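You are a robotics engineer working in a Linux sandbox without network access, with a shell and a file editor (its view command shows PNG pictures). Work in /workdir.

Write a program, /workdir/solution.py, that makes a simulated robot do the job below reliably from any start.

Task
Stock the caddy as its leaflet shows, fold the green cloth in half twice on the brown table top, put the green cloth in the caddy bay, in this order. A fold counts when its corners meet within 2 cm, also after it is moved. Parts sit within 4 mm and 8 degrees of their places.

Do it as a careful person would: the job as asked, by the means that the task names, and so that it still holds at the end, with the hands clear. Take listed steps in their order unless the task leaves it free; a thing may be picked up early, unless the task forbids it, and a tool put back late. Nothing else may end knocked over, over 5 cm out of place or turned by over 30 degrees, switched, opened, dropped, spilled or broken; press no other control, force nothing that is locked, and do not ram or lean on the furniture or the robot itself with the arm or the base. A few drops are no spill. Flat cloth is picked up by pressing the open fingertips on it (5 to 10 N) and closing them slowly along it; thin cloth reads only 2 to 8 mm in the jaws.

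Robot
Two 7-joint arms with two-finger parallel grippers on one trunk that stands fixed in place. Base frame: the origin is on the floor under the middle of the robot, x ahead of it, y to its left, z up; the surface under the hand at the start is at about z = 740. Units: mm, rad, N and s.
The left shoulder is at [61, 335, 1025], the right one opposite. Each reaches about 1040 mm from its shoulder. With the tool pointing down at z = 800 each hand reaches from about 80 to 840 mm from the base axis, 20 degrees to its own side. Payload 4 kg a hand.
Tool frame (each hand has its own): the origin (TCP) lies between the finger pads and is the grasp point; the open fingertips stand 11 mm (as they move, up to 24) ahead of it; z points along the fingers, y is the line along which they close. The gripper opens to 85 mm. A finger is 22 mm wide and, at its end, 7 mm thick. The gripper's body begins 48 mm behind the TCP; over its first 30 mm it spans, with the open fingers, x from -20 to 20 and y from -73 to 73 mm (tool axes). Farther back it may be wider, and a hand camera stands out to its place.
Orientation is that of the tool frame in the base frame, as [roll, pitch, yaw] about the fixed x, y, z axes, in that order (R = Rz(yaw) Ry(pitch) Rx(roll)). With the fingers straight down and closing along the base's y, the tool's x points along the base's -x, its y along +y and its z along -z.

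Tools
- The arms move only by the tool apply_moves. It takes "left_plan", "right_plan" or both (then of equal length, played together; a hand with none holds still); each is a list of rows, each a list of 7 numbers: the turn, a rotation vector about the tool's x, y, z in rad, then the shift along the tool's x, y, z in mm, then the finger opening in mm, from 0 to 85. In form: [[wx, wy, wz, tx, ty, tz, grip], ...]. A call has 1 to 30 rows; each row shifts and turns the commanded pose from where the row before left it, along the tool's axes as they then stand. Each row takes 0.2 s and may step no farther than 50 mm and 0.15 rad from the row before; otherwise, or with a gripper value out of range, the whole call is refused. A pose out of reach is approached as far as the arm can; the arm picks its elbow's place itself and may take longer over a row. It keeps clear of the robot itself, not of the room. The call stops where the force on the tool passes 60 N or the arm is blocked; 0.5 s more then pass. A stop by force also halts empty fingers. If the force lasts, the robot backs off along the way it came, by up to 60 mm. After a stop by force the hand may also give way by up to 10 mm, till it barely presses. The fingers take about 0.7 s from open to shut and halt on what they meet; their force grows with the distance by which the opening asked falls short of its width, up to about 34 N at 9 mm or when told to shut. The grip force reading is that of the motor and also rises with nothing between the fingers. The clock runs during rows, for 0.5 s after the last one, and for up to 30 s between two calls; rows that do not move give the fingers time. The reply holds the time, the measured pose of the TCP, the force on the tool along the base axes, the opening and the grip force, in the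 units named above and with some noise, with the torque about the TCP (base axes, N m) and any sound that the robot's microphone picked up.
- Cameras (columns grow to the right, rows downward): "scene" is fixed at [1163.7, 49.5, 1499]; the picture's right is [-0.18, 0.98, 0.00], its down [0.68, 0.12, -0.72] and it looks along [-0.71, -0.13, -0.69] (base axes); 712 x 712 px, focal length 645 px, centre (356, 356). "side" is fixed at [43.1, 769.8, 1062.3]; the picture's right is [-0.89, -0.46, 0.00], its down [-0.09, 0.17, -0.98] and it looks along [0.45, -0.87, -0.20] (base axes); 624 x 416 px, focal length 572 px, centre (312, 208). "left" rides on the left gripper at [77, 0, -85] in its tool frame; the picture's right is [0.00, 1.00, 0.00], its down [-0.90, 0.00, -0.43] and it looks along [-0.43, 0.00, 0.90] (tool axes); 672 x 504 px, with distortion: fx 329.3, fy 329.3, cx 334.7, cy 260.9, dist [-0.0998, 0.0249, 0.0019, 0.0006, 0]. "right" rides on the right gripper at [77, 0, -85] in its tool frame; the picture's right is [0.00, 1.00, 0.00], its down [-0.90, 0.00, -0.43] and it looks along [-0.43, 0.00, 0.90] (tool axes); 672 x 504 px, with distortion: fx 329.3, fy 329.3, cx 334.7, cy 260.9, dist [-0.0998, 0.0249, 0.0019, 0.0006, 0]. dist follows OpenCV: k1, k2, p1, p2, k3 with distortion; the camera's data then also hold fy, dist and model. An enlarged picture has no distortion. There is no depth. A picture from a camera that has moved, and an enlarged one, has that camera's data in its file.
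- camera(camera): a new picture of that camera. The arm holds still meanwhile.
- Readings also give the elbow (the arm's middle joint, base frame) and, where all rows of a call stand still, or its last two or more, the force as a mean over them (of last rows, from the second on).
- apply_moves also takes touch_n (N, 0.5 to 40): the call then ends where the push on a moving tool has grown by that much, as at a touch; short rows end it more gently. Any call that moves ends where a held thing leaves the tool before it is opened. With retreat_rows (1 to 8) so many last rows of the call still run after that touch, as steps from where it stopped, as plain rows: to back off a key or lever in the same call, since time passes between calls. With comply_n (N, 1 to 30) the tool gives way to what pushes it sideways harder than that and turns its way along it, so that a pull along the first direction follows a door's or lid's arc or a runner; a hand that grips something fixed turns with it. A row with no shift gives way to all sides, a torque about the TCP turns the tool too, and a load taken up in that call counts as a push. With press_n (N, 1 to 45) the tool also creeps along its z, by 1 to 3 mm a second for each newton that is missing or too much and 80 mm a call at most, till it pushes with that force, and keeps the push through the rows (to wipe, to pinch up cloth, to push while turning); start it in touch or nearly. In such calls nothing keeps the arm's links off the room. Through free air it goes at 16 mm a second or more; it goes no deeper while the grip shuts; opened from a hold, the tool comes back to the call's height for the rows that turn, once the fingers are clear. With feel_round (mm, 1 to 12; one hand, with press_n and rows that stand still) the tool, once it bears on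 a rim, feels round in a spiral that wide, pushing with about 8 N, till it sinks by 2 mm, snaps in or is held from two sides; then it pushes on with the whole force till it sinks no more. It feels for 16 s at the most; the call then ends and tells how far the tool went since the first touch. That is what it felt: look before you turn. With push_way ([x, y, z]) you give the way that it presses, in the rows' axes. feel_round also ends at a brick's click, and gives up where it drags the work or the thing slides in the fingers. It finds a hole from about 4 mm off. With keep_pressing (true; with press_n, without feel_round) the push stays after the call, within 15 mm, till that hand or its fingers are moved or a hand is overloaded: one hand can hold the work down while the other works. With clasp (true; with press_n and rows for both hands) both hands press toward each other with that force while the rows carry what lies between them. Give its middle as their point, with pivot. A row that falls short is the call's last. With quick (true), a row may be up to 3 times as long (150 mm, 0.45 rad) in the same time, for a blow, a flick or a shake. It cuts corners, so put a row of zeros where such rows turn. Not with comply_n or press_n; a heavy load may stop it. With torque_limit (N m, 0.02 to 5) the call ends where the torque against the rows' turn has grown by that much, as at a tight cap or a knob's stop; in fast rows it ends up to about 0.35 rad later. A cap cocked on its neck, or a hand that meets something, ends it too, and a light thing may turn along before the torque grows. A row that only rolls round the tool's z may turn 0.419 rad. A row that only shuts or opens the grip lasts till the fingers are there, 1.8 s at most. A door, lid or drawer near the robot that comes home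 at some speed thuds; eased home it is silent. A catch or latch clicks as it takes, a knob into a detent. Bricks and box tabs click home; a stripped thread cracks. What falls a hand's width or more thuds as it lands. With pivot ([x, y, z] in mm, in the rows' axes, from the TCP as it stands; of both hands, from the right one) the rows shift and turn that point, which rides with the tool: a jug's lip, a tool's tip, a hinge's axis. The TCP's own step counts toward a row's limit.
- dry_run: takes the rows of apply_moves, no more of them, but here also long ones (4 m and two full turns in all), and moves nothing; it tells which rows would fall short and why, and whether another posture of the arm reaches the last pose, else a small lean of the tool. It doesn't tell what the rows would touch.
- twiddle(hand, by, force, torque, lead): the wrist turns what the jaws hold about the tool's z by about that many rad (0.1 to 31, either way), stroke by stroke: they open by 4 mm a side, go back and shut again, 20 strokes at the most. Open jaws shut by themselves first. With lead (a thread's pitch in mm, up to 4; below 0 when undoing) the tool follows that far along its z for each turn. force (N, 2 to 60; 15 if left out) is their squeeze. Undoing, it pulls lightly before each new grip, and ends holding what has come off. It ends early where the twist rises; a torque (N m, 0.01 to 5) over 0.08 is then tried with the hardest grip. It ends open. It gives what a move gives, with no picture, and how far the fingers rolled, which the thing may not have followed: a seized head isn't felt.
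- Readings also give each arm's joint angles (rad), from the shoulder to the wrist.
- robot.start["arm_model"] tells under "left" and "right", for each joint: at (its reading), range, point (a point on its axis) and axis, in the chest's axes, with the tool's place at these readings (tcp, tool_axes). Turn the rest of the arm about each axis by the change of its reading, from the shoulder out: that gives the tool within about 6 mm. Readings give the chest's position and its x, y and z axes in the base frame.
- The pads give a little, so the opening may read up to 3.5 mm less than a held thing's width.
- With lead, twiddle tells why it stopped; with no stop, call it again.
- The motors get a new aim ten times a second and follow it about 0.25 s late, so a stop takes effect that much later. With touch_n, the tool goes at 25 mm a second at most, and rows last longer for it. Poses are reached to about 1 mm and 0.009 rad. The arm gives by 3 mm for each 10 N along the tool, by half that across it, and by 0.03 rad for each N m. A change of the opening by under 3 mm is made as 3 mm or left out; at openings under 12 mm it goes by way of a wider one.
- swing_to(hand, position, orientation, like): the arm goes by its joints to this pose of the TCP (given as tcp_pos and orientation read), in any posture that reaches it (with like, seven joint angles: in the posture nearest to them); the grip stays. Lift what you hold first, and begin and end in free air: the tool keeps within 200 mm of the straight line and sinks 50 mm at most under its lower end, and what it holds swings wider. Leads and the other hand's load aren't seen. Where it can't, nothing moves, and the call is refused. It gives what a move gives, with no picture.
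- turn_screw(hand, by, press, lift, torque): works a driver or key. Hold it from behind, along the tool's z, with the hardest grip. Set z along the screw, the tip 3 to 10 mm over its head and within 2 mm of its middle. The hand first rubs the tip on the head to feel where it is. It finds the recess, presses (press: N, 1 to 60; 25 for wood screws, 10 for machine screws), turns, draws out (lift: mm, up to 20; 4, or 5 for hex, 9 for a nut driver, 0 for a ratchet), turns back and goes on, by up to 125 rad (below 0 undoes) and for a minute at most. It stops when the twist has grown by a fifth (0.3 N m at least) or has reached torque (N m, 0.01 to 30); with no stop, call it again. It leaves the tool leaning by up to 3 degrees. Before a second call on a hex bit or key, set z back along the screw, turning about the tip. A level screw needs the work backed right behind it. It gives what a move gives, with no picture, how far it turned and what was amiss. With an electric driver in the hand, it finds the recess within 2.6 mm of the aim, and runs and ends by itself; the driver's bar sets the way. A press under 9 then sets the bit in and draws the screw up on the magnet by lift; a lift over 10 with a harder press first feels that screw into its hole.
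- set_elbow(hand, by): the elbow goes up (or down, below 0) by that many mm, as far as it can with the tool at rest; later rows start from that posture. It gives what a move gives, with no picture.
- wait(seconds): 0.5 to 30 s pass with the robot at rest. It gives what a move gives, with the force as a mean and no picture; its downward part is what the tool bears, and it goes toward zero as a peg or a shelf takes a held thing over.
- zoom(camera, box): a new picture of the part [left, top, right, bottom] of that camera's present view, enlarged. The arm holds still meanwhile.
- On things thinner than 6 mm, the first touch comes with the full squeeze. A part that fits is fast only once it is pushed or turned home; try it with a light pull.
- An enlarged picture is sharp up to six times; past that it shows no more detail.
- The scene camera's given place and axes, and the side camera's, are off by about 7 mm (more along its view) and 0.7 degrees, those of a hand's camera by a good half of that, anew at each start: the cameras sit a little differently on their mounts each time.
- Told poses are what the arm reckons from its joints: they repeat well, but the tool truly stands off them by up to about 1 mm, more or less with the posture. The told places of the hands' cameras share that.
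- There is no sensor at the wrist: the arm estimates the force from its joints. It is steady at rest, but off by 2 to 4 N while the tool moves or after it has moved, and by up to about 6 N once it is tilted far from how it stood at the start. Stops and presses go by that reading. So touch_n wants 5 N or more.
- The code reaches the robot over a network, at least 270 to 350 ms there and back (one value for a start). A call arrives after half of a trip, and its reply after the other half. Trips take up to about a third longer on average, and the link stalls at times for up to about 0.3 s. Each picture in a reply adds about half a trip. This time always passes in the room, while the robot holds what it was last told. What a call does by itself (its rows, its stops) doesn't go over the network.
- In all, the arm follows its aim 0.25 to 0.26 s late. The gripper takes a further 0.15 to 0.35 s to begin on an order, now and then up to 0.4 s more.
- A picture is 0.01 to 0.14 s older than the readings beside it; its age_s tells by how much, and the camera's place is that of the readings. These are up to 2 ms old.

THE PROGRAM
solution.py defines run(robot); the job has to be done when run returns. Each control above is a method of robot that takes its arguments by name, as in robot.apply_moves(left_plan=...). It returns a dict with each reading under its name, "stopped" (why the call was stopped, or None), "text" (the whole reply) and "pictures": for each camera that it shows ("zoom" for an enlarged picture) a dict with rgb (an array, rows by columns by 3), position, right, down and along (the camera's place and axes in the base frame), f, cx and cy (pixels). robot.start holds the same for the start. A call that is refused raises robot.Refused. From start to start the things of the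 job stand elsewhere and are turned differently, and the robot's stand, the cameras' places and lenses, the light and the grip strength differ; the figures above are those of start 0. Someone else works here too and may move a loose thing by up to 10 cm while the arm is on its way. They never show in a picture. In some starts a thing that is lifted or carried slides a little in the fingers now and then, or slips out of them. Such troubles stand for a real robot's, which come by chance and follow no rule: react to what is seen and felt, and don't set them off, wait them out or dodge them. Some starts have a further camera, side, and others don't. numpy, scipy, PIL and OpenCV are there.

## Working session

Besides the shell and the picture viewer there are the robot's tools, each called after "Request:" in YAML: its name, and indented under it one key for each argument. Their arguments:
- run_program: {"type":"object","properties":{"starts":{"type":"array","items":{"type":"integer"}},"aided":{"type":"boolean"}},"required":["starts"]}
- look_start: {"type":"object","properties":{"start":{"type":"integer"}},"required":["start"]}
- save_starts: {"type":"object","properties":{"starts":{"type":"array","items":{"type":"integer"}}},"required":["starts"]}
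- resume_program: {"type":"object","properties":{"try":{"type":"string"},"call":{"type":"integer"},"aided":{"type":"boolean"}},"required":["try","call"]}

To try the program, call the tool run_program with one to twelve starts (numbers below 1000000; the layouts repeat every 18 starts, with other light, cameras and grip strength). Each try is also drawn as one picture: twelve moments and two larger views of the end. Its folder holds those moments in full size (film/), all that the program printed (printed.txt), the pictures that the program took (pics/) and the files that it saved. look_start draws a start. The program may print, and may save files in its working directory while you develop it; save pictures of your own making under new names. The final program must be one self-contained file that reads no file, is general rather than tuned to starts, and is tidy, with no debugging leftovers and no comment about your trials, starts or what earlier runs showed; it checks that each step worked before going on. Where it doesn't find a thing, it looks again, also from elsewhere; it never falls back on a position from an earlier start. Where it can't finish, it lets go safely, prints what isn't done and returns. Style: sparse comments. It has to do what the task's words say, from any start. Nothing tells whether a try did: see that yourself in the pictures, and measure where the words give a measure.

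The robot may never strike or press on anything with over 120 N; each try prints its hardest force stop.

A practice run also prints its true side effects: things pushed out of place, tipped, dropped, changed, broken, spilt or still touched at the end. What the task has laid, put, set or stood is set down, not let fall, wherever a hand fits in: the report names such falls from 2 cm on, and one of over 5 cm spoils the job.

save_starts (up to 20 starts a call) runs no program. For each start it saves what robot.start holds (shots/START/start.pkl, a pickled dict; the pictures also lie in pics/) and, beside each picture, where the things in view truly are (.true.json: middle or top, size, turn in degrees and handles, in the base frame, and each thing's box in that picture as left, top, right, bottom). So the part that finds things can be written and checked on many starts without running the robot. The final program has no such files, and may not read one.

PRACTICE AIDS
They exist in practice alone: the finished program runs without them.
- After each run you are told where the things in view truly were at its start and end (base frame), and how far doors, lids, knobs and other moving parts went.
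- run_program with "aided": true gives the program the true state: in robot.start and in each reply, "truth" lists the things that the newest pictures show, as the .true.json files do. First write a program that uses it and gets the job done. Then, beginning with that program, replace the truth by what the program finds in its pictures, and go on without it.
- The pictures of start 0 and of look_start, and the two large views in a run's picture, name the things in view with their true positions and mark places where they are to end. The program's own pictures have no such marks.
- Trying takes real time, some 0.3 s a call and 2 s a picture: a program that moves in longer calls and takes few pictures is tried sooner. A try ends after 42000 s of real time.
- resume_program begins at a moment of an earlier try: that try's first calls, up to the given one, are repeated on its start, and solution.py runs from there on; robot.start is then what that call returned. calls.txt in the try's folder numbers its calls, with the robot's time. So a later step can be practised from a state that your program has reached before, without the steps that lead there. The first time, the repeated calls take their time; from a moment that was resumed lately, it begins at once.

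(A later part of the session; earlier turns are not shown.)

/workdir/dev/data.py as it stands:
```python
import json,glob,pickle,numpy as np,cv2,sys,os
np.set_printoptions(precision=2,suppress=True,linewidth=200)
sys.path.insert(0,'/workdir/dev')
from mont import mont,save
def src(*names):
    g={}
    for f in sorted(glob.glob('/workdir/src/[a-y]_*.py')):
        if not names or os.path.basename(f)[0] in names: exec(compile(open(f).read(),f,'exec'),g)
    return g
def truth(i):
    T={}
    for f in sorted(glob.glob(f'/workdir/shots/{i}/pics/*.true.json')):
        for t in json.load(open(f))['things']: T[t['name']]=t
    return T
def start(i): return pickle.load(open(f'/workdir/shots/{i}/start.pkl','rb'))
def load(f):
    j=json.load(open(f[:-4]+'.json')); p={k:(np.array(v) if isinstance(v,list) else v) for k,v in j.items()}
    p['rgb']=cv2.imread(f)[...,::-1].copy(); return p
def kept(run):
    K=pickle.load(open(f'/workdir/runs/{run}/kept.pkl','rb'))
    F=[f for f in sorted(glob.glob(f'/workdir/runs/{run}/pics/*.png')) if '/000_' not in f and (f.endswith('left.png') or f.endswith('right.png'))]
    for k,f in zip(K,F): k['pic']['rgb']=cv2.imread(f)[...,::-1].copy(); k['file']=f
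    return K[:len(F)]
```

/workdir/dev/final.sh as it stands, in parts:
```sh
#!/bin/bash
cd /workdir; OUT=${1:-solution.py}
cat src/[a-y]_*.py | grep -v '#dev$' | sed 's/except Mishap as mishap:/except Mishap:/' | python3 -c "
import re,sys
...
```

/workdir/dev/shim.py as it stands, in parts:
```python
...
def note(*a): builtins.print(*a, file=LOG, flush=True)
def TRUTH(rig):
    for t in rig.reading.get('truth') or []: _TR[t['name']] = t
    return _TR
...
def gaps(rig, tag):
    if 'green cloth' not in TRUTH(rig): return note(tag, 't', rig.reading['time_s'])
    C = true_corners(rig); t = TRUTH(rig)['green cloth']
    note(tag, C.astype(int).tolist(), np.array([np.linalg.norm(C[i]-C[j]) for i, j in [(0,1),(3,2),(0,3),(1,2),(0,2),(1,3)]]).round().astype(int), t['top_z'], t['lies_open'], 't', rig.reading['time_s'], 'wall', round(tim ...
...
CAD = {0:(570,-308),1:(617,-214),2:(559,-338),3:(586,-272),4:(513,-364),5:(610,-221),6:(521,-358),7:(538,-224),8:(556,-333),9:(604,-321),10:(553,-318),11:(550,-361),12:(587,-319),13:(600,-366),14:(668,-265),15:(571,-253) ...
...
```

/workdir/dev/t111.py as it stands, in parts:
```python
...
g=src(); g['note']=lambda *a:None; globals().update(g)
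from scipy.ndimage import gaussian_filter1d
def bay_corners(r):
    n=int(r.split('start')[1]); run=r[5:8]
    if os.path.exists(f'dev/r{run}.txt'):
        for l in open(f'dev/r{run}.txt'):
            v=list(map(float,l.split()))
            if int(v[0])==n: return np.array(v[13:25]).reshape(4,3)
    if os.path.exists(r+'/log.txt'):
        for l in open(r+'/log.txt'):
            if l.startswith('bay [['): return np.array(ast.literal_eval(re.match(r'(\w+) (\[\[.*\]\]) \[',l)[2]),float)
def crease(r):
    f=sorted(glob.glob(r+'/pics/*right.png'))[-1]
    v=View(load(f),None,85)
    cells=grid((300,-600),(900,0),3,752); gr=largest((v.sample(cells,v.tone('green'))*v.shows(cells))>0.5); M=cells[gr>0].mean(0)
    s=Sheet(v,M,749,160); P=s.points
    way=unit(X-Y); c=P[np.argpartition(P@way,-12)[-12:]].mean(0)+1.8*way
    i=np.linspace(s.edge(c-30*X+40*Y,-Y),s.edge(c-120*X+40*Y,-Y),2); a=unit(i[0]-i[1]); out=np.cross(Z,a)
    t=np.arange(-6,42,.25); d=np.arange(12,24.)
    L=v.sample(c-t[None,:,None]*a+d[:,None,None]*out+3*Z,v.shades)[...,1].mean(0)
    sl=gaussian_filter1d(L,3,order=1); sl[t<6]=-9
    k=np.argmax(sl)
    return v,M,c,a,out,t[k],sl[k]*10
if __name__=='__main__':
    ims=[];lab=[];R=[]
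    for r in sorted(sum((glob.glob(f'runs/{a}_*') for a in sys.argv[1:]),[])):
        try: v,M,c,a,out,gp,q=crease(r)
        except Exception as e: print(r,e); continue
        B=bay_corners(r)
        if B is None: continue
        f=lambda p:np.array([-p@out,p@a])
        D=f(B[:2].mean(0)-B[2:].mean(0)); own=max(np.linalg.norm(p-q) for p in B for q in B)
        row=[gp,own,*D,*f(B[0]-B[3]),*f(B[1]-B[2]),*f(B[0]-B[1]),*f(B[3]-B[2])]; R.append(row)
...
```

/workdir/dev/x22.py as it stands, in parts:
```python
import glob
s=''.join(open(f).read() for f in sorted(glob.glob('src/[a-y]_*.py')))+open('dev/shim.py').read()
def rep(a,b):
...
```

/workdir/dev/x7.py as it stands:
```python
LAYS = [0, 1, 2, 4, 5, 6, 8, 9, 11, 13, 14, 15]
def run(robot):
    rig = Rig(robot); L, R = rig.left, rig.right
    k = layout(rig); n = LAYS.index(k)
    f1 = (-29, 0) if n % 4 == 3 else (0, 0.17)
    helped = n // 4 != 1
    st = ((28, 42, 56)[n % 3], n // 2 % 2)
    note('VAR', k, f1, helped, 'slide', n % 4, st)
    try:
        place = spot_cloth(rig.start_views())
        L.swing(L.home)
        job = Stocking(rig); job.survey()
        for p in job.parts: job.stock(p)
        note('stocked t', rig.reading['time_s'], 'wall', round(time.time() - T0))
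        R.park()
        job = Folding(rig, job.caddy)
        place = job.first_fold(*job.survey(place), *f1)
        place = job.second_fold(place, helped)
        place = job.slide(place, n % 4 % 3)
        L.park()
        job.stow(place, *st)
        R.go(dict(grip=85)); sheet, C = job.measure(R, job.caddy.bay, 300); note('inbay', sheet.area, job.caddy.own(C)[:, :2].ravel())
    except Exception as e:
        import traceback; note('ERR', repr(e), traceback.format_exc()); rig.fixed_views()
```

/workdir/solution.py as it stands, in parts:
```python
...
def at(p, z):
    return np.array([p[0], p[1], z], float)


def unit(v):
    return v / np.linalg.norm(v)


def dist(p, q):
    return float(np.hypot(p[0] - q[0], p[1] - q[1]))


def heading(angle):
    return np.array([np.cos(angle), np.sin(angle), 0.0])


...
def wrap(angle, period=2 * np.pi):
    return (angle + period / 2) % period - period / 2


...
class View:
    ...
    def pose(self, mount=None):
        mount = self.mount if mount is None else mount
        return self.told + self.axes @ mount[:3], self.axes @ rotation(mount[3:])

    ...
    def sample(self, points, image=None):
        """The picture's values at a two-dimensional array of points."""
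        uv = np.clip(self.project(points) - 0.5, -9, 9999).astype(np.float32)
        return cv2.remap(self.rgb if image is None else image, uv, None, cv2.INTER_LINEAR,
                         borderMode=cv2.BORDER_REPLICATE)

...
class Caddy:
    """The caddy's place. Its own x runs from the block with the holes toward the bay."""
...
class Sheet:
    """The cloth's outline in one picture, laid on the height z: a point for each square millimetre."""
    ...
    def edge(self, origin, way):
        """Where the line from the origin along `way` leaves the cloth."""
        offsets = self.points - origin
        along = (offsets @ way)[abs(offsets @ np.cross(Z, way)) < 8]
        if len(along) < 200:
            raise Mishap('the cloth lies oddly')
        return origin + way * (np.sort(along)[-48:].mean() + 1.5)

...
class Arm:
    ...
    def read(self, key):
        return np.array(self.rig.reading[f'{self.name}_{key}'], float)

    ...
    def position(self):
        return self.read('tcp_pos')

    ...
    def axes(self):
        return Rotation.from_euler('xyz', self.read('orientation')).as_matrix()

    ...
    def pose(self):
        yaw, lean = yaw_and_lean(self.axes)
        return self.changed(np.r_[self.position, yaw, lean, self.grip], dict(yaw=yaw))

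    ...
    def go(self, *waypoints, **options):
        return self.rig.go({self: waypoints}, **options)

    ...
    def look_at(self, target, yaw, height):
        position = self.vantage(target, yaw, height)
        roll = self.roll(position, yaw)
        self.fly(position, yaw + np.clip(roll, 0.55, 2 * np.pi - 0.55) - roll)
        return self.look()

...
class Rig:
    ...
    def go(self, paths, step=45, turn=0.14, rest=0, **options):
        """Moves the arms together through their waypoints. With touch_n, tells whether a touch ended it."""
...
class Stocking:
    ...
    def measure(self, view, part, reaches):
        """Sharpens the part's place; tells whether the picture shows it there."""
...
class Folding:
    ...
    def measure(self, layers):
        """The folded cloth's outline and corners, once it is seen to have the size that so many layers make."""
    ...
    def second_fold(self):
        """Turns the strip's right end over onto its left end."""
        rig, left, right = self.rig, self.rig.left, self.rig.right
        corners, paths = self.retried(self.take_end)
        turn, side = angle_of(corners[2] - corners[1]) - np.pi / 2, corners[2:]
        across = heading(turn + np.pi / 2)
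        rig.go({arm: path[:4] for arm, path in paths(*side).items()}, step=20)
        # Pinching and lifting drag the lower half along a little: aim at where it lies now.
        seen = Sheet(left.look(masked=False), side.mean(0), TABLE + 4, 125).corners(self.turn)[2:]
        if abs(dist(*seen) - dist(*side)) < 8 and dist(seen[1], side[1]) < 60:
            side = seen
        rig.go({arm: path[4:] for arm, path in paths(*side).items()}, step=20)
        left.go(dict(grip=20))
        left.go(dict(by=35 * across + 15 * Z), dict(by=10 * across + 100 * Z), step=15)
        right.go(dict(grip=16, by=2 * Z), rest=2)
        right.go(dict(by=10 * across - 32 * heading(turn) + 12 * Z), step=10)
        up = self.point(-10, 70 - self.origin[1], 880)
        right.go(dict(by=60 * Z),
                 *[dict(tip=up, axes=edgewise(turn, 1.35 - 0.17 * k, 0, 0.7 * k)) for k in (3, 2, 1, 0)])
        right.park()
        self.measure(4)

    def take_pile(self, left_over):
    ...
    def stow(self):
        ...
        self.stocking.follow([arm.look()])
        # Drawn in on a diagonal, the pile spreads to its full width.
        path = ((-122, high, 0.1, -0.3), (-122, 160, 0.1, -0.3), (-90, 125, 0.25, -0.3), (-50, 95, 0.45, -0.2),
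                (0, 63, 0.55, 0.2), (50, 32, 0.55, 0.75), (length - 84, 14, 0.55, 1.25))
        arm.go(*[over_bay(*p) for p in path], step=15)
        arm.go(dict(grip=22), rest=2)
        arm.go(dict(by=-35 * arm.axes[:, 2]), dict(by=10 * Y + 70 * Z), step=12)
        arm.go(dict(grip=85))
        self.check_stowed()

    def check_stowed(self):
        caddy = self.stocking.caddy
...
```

View /workdir/dev/a.png

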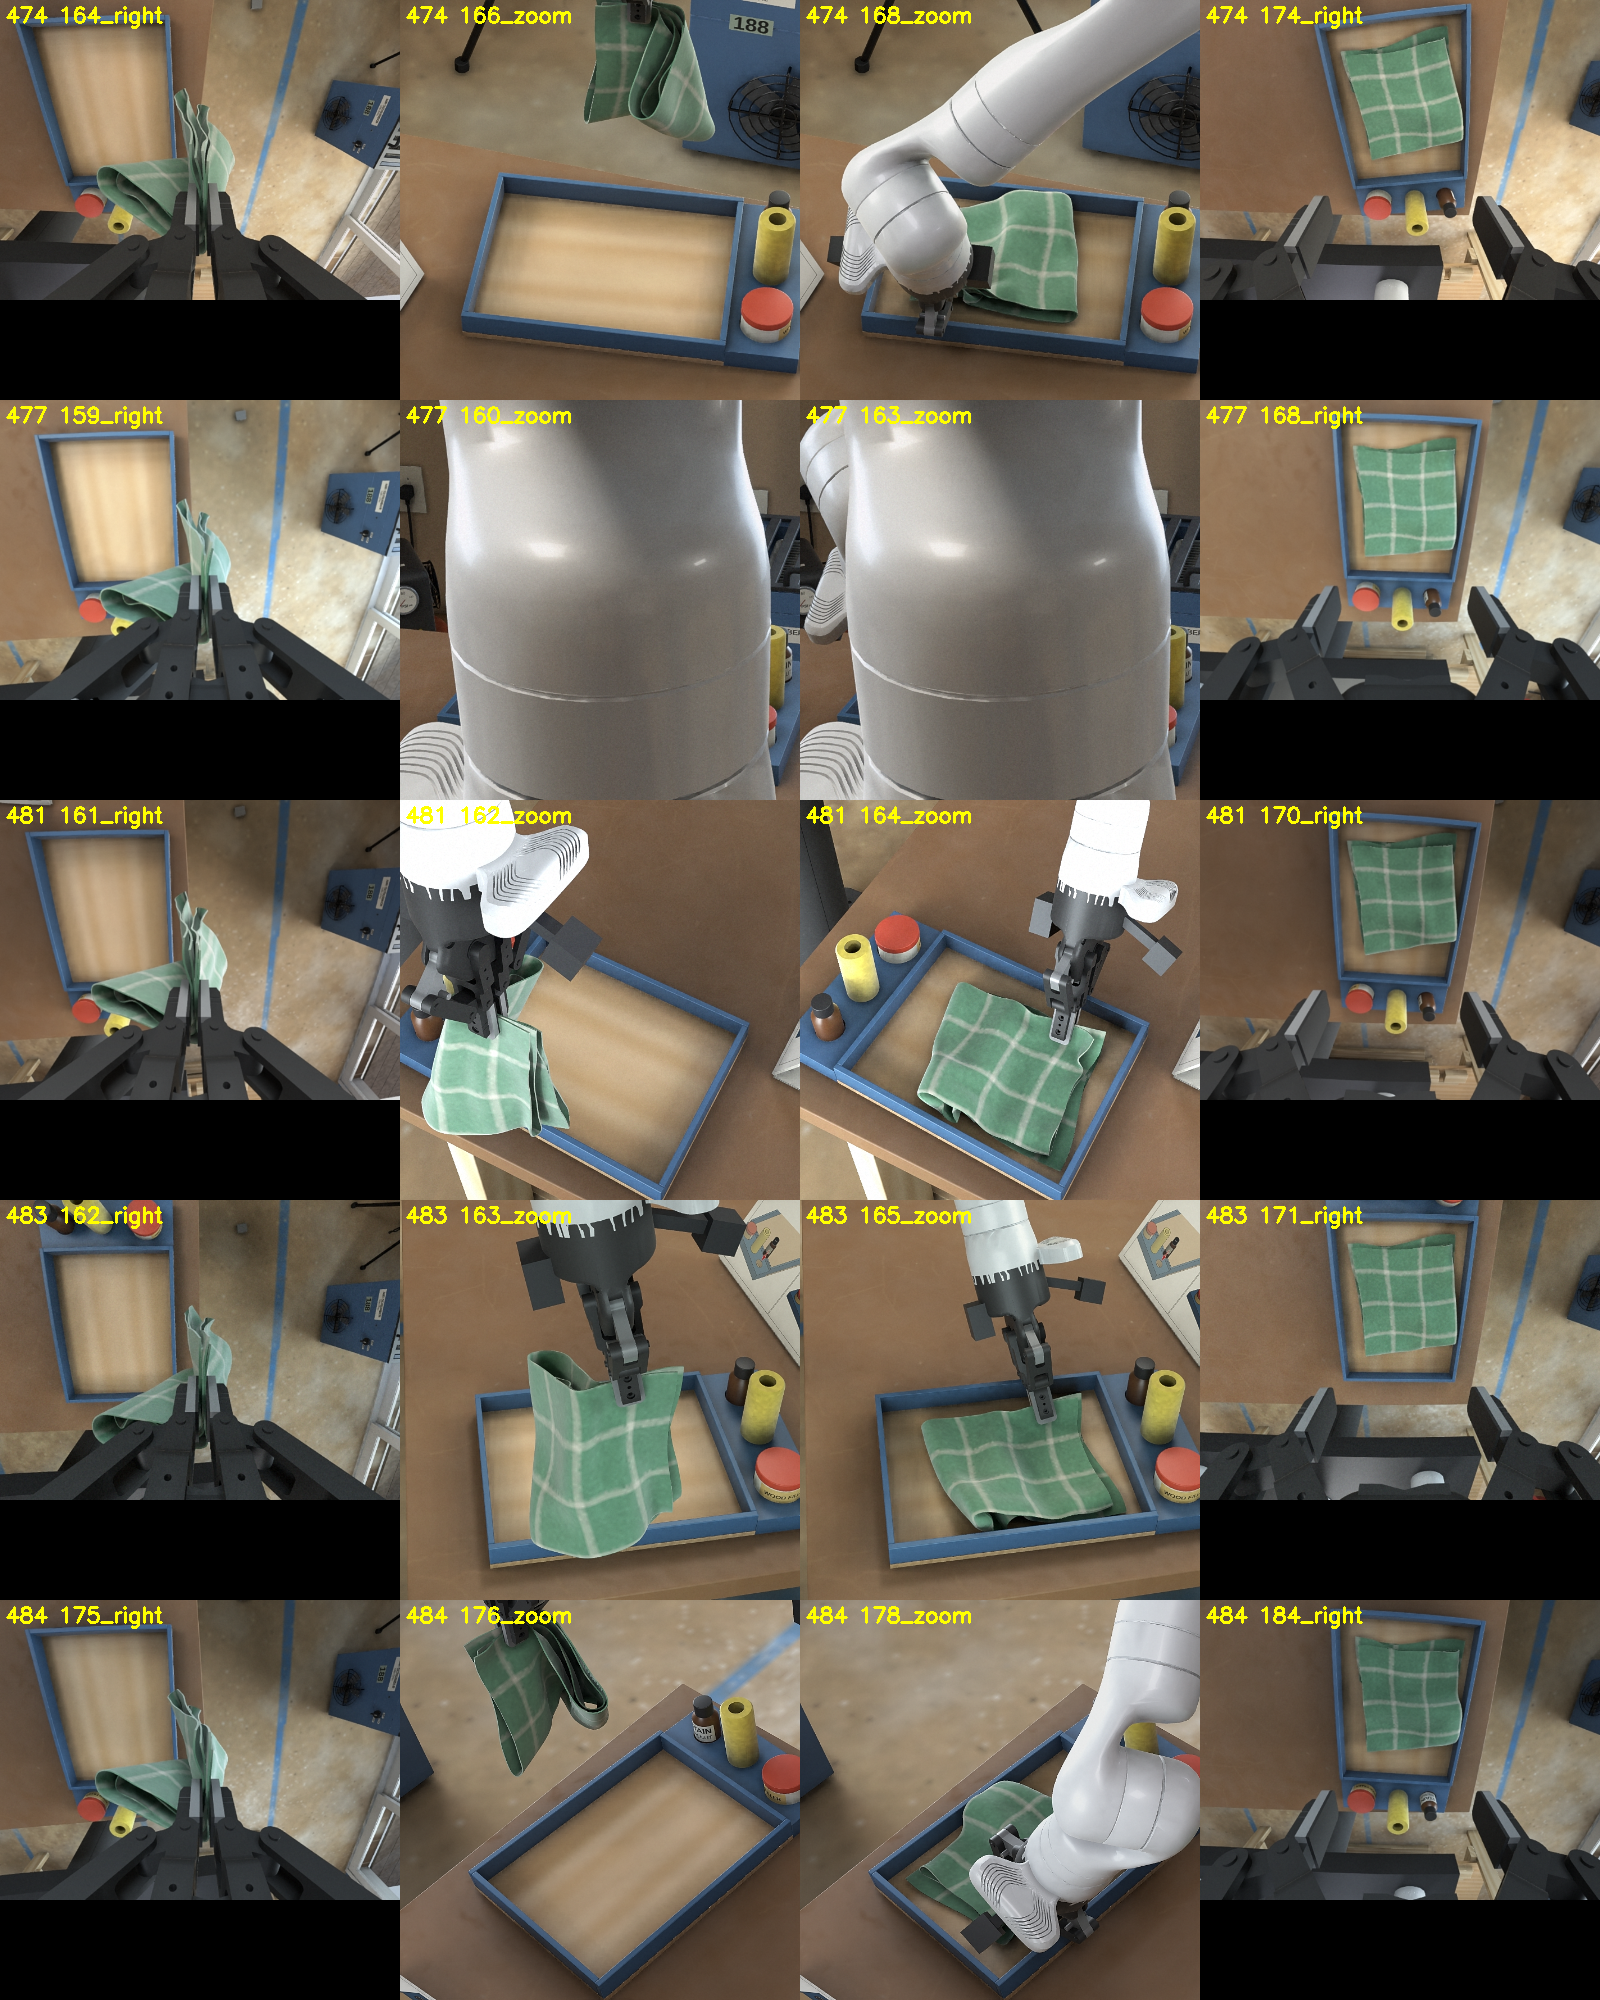

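View /workdir/dev/b.png

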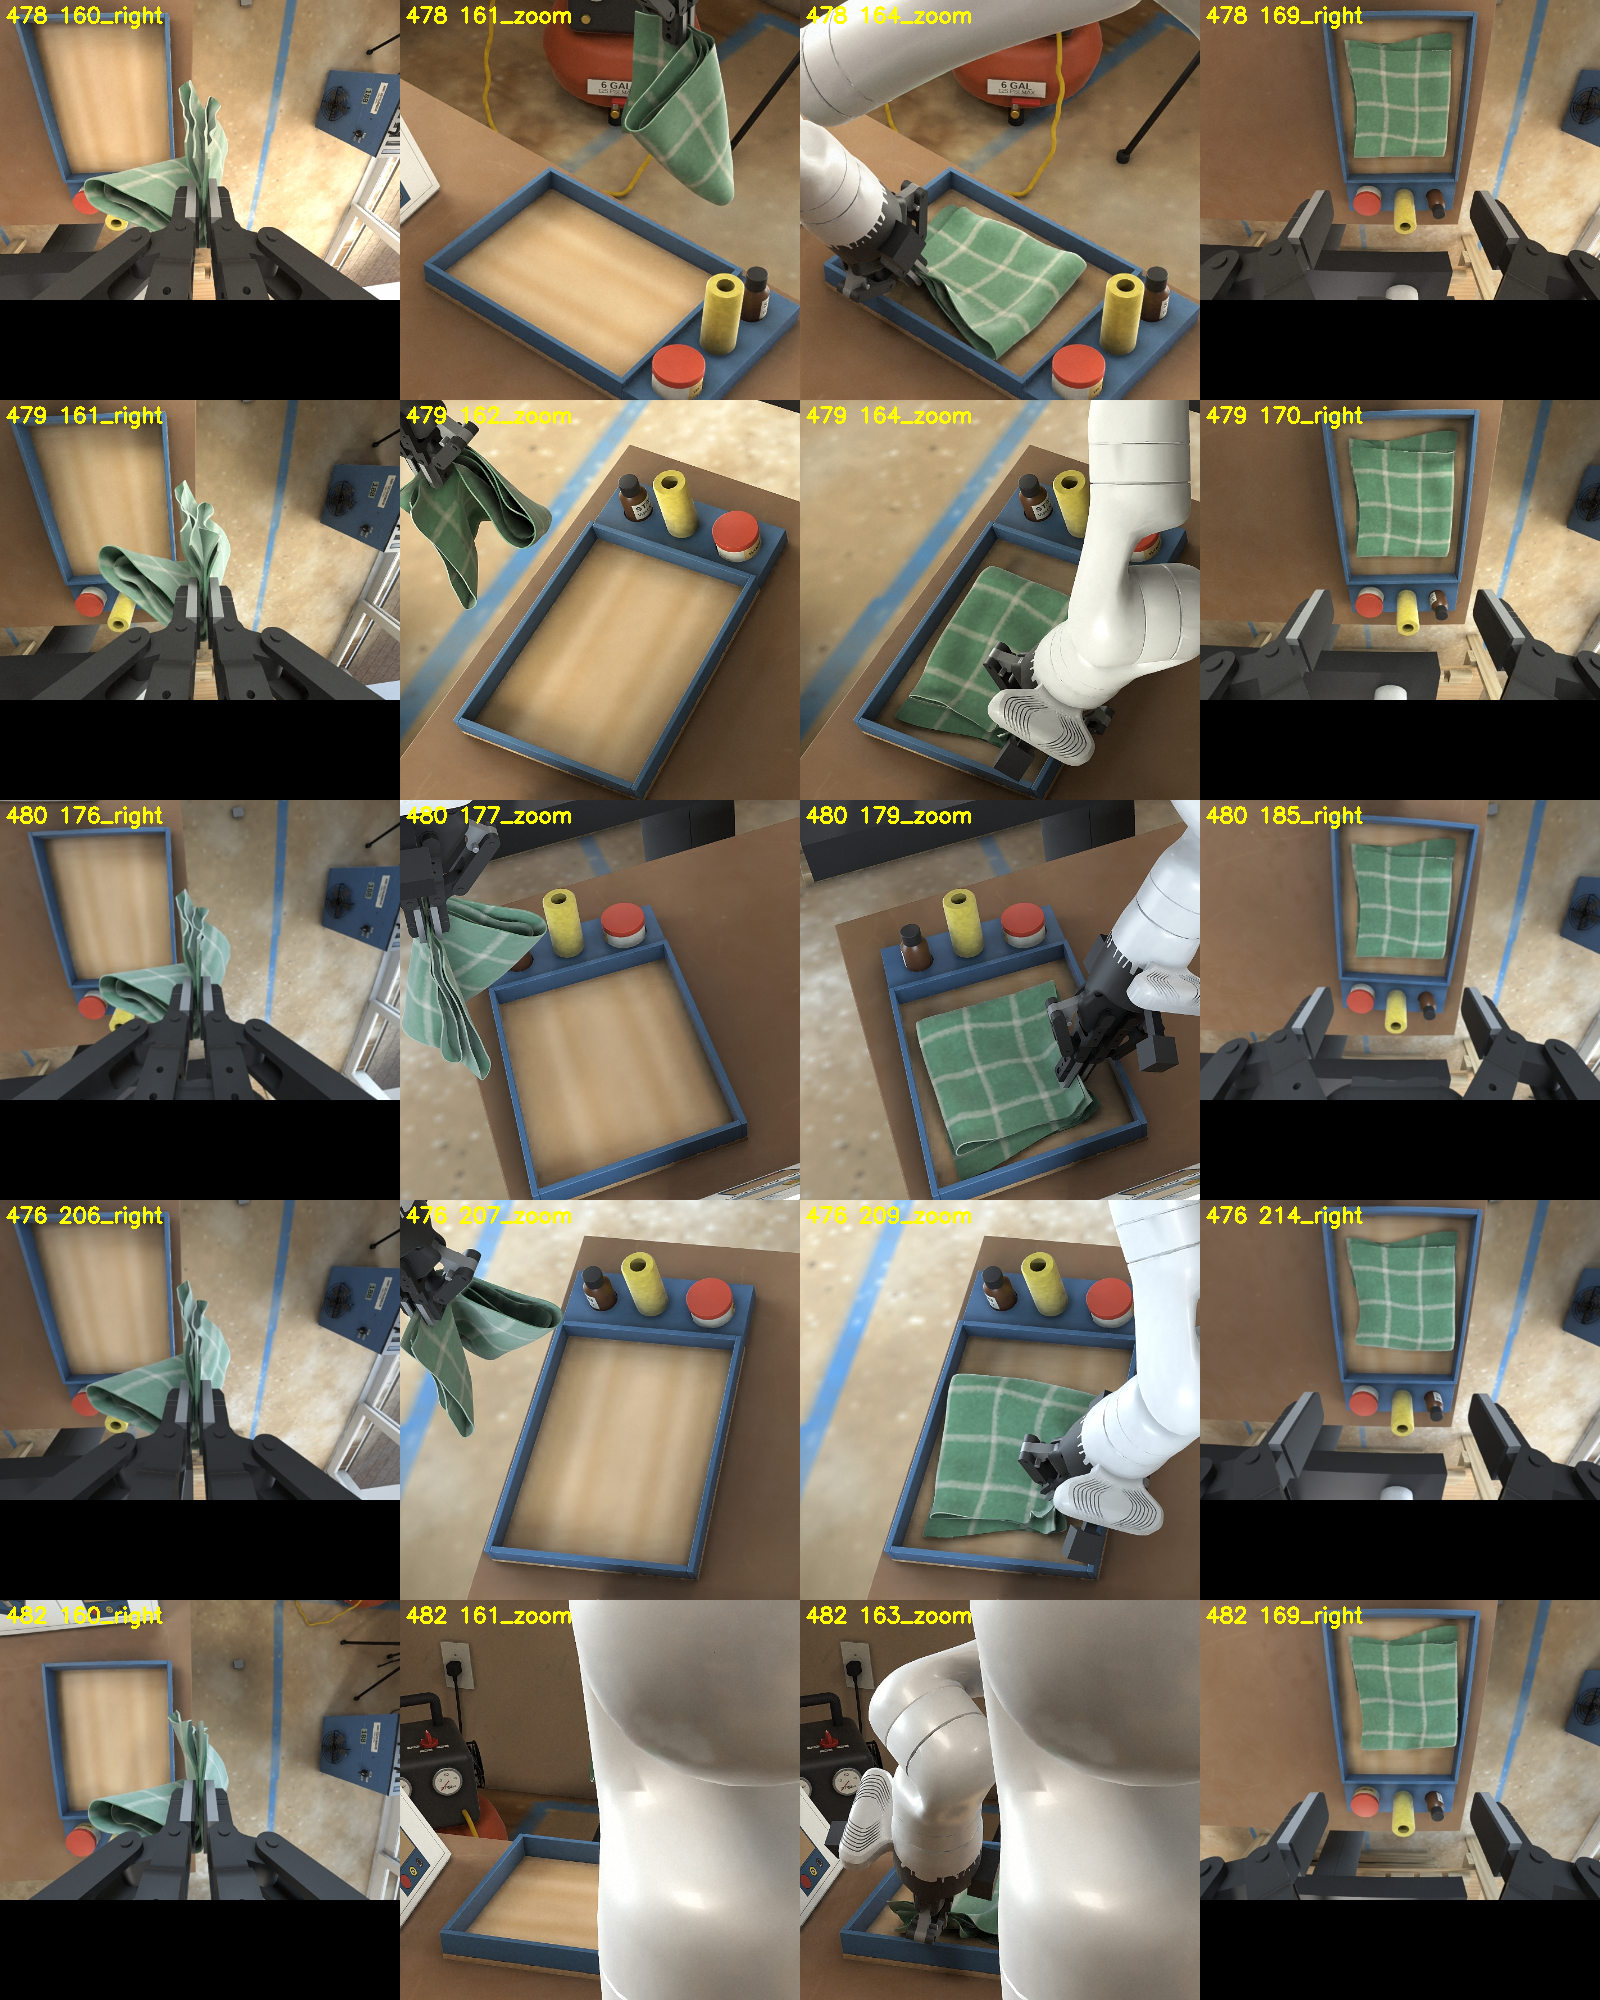

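```bash
cd /workdir; grep -n -i -A22 "def stroke\|def smooth" dev/x3.py dev/x7.py dev/g_fold_020.py dev/g_fold_017.py | cut -c1-220 | head -110; grep -n -i "stroke\|smooth" dev/x3.py dev/x7.py | cut -c1-200; grep -i -B2 "stroke\|smooth" runs/014_*/log.txt runs/020_*/log.txt | cut -c6-190 | grep -v "^$" | head -80
```

```text
dev/x3.py:9:def smooth(job, arm, corner, how, tag, floor):
dev/x3.py-10-    n, u = job.away, job.left; yaw = job.turn + np.pi
dev/x3.py-11-    P = lambda a, b, z: dict(tip=at(corner - a * n - b * u, floor + z))
dev/x3.py-12-    if how == 'ts':
dev/x3.py-13-        arm.go(dict(z=850), dict(P(62, 28, 50), yaw=yaw, lean=LEVEL, grip=0), P(62, 28, 8), step=25)
dev/x3.py-14-        arm.go(P(62, 28, 40), P(18, 24, 40), P(18, 24, 8), P(18, 24, 40), step=15); gaps(job.rig, tag + 'tamp')
dev/x3.py-15-        arm.go(P(22, 100, 40), P(22, 100, 13), P(22, 14, 13), P(22, 10, 45), step=12); gaps(job.rig, tag + 's13')
dev/x3.py-16-    for z in {'ss': (13, 9), 'ww': (14, 10)}.get(how, ()):
dev/x3.py-17-        a, g = (22, 0) if how == 'ss' else (45, 42)
dev/x3.py-18-        if how == 'ww': yaw = job.turn + 1.5 * np.pi
dev/x3.py-19-        arm.go(dict(z=max(830, arm.position[2])), dict(P(a, 100, 50), yaw=yaw, lean=LEVEL, grip=g), P(a, 100, z + 5), step=30)
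dev/x3.py-20-        arm.go(P(a, 95, z), P(a, 16, z), P(a, 14, 45), step=12); gaps(job.rig, tag + how[0] + str(z))
dev/x3.py-21-
dev/x3.py-22-def run(robot):
dev/x3.py-23-    rig = Rig(robot); L, R = rig.left, rig.right
dev/x3.py-24-    k = layout(rig); top, how, st = VAR[k]; note('VAR', k, top and top[0], how, st)
dev/x3.py-25-    try:
dev/x3.py-26-        place = spot_cloth(rig.start_views())
dev/x3.py-27-        L.swing(L.home)
dev/x3.py-28-        job = Stocking(rig); job.survey()
dev/x3.py-29-        for i, p in enumerate(job.parts):
dev/x3.py-30-            try:
dev/x3.py-31-                if top and top[0] == i: topple(job, p, np.array(top[1], float), top[2])
dev/x3.py:1:# topple: part, offset from bay, yaw | smoothing | stow: inset, opening, tilt, off, high
dev/x3.py:9:def smooth(job, arm, corner, how, tag, floor):
dev/x3.py:40:        smooth(job, L, corner, how, 'T', 740)
dev/x3.py:46:        smooth(job, R, job.point(76 + st[3] * 0, 84, 0), how, 'B', 746)
020_start126/log.txt-pinched [[418, -104, 779], [428, -107, 769], [407, 213, 741], [404, 206, 742]] [ 14   8 313 322 319 315] 779.0 0.48 t 303.1 wall 1743
020_start126/log.txt-fold2 [[416, 215, 744], [429, 199, 746], [407, 213, 741], [404, 206, 743]] [21  8 15 27 10 26] 763.0 0.27 t 312.6 wall 1898
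020_start126/log.txt:smooth [[416, 215, 745], [419, 200, 747], [407, 213, 741], [404, 206, 743]] [15  8 15 19 10 17] 763.0 0.28 t 319.7 wall 1938
020_start127/log.txt-pinched [[524, -9, 768], [519, -10, 757], [503, 319, 741], [499, 310, 742]] [ 12  10 321 330 330 321] 772.0 0.49 t 173.2 wall 1178
020_start127/log.txt-fold2 [[519, 325, 743], [508, 300, 749], [503, 319, 741], [499, 310, 742]] [28 10 25 21 17 15] 766.0 0.29 t 182.8 wall 1345
020_start127/log.txt:smooth [[511, 330, 741], [520, 336, 748], [502, 320, 741], [498, 311, 743]] [13 10 23 25 13 34] 788.0 0.28 t 189.6 wall 1393
020_start128/log.txt-pinched [[408, -129, 744], [417, -130, 742], [409, 185, 741], [406, 178, 742]] [  9   8 307 315 314 308] 769.0 0.47 t 204.7 wall 1310
020_start128/log.txt-fold2 [[423, 201, 741], [414, 162, 754], [409, 186, 741], [405, 179, 742]] [42  8 28 28 21 23] 777.0 0.29 t 214.1 wall 1461
020_start128/log.txt:smooth [[417, 208, 741], [428, 217, 741], [409, 190, 741], [406, 183, 742]] [14  8 27 33 20 41] 798.0 0.26 t 220.9 wall 1515
020_start130/log.txt-pinched [[414, -176, 764], [418, -177, 757], [409, 153, 741], [404, 142, 742]] [  8  12 319 331 330 320] 771.0 0.48 t 174.9 wall 1183
020_start130/log.txt-fold2 [[415, 150, 755], [418, 140, 753], [408, 153, 741], [404, 142, 742]] [11 12 19 20 16 18] 768.0 0.28 t 184.3 wall 1343
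020_start130/log.txt:smooth [[418, 174, 741], [421, 176, 744], [408, 156, 741], [403, 145, 742]] [ 5 12 33 24 21 36] 768.0 0.27 t 191.2 wall 1392
020_start131/log.txt-pinched [[465, -27, 748], [467, -25, 746], [458, 298, 741], [455, 290, 742]] [  3   9 317 323 325 315] 772.0 0.47 t 258.9 wall 1538
020_start131/log.txt-fold2 [[467, 309, 742], [464, 280, 756], [458, 298, 741], [455, 290, 743]] [32  9 22 24 14 19] 775.0 0.28 t 268.8 wall 1695
020_start131/log.txt:smooth [[464, 311, 741], [474, 318, 749], [458, 298, 741], [454, 290, 743]] [15  9 23 27 14 35] 787.0 0.26 t 275.6 wall 1745
020_start132/log.txt-pinched [[408, -132, 744], [415, -131, 743], [409, 179, 741], [406, 171, 742]] [  7   9 303 310 311 302] 771.0 0.48 t 225.0 wall 1428
020_start132/log.txt-fold2 [[409, 167, 749], [420, 153, 764], [409, 179, 741], [406, 171, 742]] [23  9  9 36 14 32] 794.0 0.29 t 234.6 wall 1581
020_start132/log.txt:smooth [[417, 187, 743], [423, 213, 769], [410, 181, 741], [406, 174, 742]] [37  8 17 44  9 50] 790.0 0.25 t 241.6 wall 1627
020_start134/log.txt-pinched [[413, -129, 774], [424, -131, 764], [407, 184, 741], [403, 175, 742]] [ 15  10 306 316 315 308] 774.0 0.48 t 169.8 wall 1165
020_start134/log.txt-fold2 [[415, 192, 749], [424, 174, 746], [407, 184, 741], [403, 175, 743]] [20 10 22 20 14 21] 772.0 0.28 t 179.4 wall 1347
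020_start134/log.txt:smooth [[415, 193, 744], [418, 174, 746], [407, 184, 741], [403, 175, 743]] [19 10 22 16 12 15] 770.0 0.28 t 186.1 wall 1386
020_start135/log.txt-pinched [[462, -121, 748], [464, -121, 746], [458, 199, 741], [455, 192, 742]] [  3   8 313 320 320 313] 772.0 0.48 t 169.4 wall 1177
020_start135/log.txt-fold2 [[469, 210, 742], [463, 179, 758], [458, 199, 741], [455, 192, 743]] [35  8 23 27 16 21] 775.0 0.27 t 179.0 wall 1339
020_start135/log.txt:smooth [[467, 212, 741], [472, 217, 754], [458, 199, 741], [455, 192, 743]] [15  8 23 26 16 32] 788.0 0.27 t 185.9 wall 1391
020_start137/log.txt-pinched [[408, -153, 744], [415, -154, 744], [408, 160, 741], [404, 152, 742]] [  7   9 305 314 313 306] 773.0 0.47 t 168.8 wall 1181
020_start137/log.txt-fold2 [[412, 160, 751], [412, 124, 760], [408, 160, 741], [404, 152, 742]] [37  9 14 41 11 34] 780.0 0.28 t 178.2 wall 1332
020_start137/log.txt:smooth [[411, 165, 743], [418, 173, 753], [407, 161, 741], [403, 153, 743]] [15  9 14 20  6 27] 787.0 0.26 t 184.9 wall 1385
020_start139/log.txt-pinched [[462, -166, 760], [474, -172, 750], [456, 157, 741], [453, 149, 742]] [ 17   9 316 330 324 322] 768.0 0.47 t 196.7 wall 1259
020_start139/log.txt-fold2 [[458, 160, 749], [462, 146, 756], [455, 157, 741], [452, 150, 743]] [16  8 13 20  9 17] 780.0 0.27 t 206.2 wall 1429
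020_start139/log.txt:smooth [[458, 176, 741], [464, 195, 741], [455, 158, 741], [452, 150, 743]] [20  9 27 38 18 47] 781.0 0.26 t 213.3 wall 1491
020_start140/log.txt-pinched [[518, -86, 767], [522, -79, 763], [507, 253, 741], [505, 245, 742]] [  9   8 332 333 340 325] 772.0 0.48 t 201.0 wall 1218
020_start140/log.txt-fold2 [[515, 263, 741], [515, 240, 754], [507, 253, 741], [504, 245, 743]] [26  9 21 20 13 16] 775.0 0.28 t 211.2 wall 1382
020_start140/log.txt:smooth [[512, 264, 741], [526, 275, 746], [507, 253, 741], [504, 245, 743]] [18  9 21 29 12 37] 788.0 0.26 t 218.1 wall 1431
020_start141/log.txt-pinched [[416, -68, 762], [425, -62, 751], [407, 260, 741], [405, 253, 742]] [ 15   7 322 323 329 316] 773.0 0.47 t 303.0 wall 1779
020_start141/log.txt-fold2 [[417, 271, 743], [416, 243, 754], [407, 260, 741], [404, 253, 743]] [30  8 22 23 15 19] 776.0 0.28 t 312.3 wall 1906
020_start141/log.txt:smooth [[414, 272, 741], [429, 287, 747], [407, 260, 741], [404, 253, 743]] [22  8 22 35 14 42] 788.0 0.26 t 319.2 wall 1953
```

```bash
cd /workdir; grep -h "slide \|slid " runs/053_*/log.txt | head -12; cat > dev/x23.py <<'E'
import glob
s=''.join(open(f).read() for f in sorted(glob.glob('src/[a-y]_*.py')))+open('dev/shim.py').read()
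def rep(a,b):
    global s
    assert s.count(a)==1,a; s=s.replace(a,b)
rep("        self.check_stowed()\n","        self.check_stowed()\n        experiment(self)\n")
rep("        self.measure(4)\n","        _, C = self.measure(4)\n        left.look_at(C[2], self.turn + np.pi, 220)\n")
s+='''
from scipy.ndimage import gaussian_filter1d
def crease_gap(arm, caddy):
    across = heading(wrap(caddy.pose[2], np.pi)); left = np.cross(Z, across)
    v = arm.look_at(caddy.bay + 30 * across, np.pi, 280)
    sh = Sheet(v, caddy.bay, 749, 170); P = sh.points; way = unit(across - left)
    c = P[np.argpartition(P @ way, -12)[-12:]].mean(0) + 1.8 * way
    a = unit(sh.edge(c - 30 * across + 40 * left, -left) - sh.edge(c - 120 * across + 40 * left, -left)); out = np.cross(Z, a)
    t = np.arange(-6, 42, .25); d = np.arange(12, 24.)
    L = v.sample(c - t[None, :, None] * a + d[:, None, None] * out + 3 * Z, v.shades)[..., 1].mean(0)
    sl = gaussian_filter1d(L, 3, order=1); sl[t < 4] = -9; sl[t > 33] = -9
    return c, a, out, t[np.argmax(sl)]
def experiment(job):
    rig, arm, caddy = job.rig, job.rig.right, job.stocking.caddy
    k = min(CAD, key=lambda k: dist(CAD[k], {t['name']: t for t in rig.robot.start['truth']}.get('blue caddy', TRUTH(rig)['blue caddy'])['centre']))
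    e, d = ((22, 14), (22, 32), (50, 14))[k % 3]
    note('VAR', k, e, d)
    arm.go(dict(grip=0))
    c, a, out, gap = crease_gap(arm, caddy); gaps(rig, 'S0'); note('GAP', c[:2].tolist(), a[:2].tolist(), gap)
    first = gap
    for n, z in enumerate((9, 7.5, 6, 4.5, 3)):
        lean = -0.35 * a
        p = at(c - (gap + e) * a + d * out, Caddy.FLOOR + z + 3.8) + 10 * a
        arm.go(dict(tip=p + 60 * Z, lean=lean))
        arm.go(dict(tip=p + 15 * Z), dict(tip=p), step=10, rest=2)
        f0 = arm.read('contact_force'); z0 = arm.position[2] + 24 * arm.axes[2, 2] - 3.8 - 746
        arm.go(dict(tip=p + 8 * a), step=2, rest=2)
        note('STROKE', z, round(z0, 1), f0, arm.read('contact_force'))
        arm.go(dict(by=10 * Z), dict(by=40 * Z), step=15)
        c, a, out, gap = crease_gap(arm, caddy); gaps(rig, f'S{n + 1}'); note('GAP', c[:2].tolist(), a[:2].tolist(), gap)
'''
compile(s,'s','exec'); open('solution.py','w').write(s)
E
python3 dev/x23.py; python3 -m pyflakes solution.py | head
```

```text
  slide [-31.4  11.7   0. ] z 754.3 [-0.7  0.2  5. ]
  slid [ 0.9 -0.4 10.6] [ 2.6 -1.1  5.4]
  slide [-33.3   9.3   0. ] z 754.4 [-0.5  1.   5.5]
  slid [ 1.8 -0.6 10.4] [ 3.5 -0.8  4.8]
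  slide [-38.2  10.3   0. ] z 754.3 [-3.1 -1.1  6.7]
  slid [ 1.7 -1.1 10.2] [-0.6 -1.   5.5]
  slide [-35.9  11.1   0. ] z 755.0 [ 1.1 -0.8  4.4]
  slid [ 0.6  0.3 11. ] [ 0.8 -2.1  4.3]
  slide [-39.9  10.4   0. ] z 754.7 [-1.7  1.1  4.7]
  slid [ 0.7 -0.6 10.6] [ 1.7 -0.6  5.3]
  slide [-38.4   7.2   0. ] z 754.6 [-1.6 -1.   5. ]
  slid [ 1.2  0.1 10.6] [-0.1  0.   4.8]
python3.13: No module named pyflakes
```

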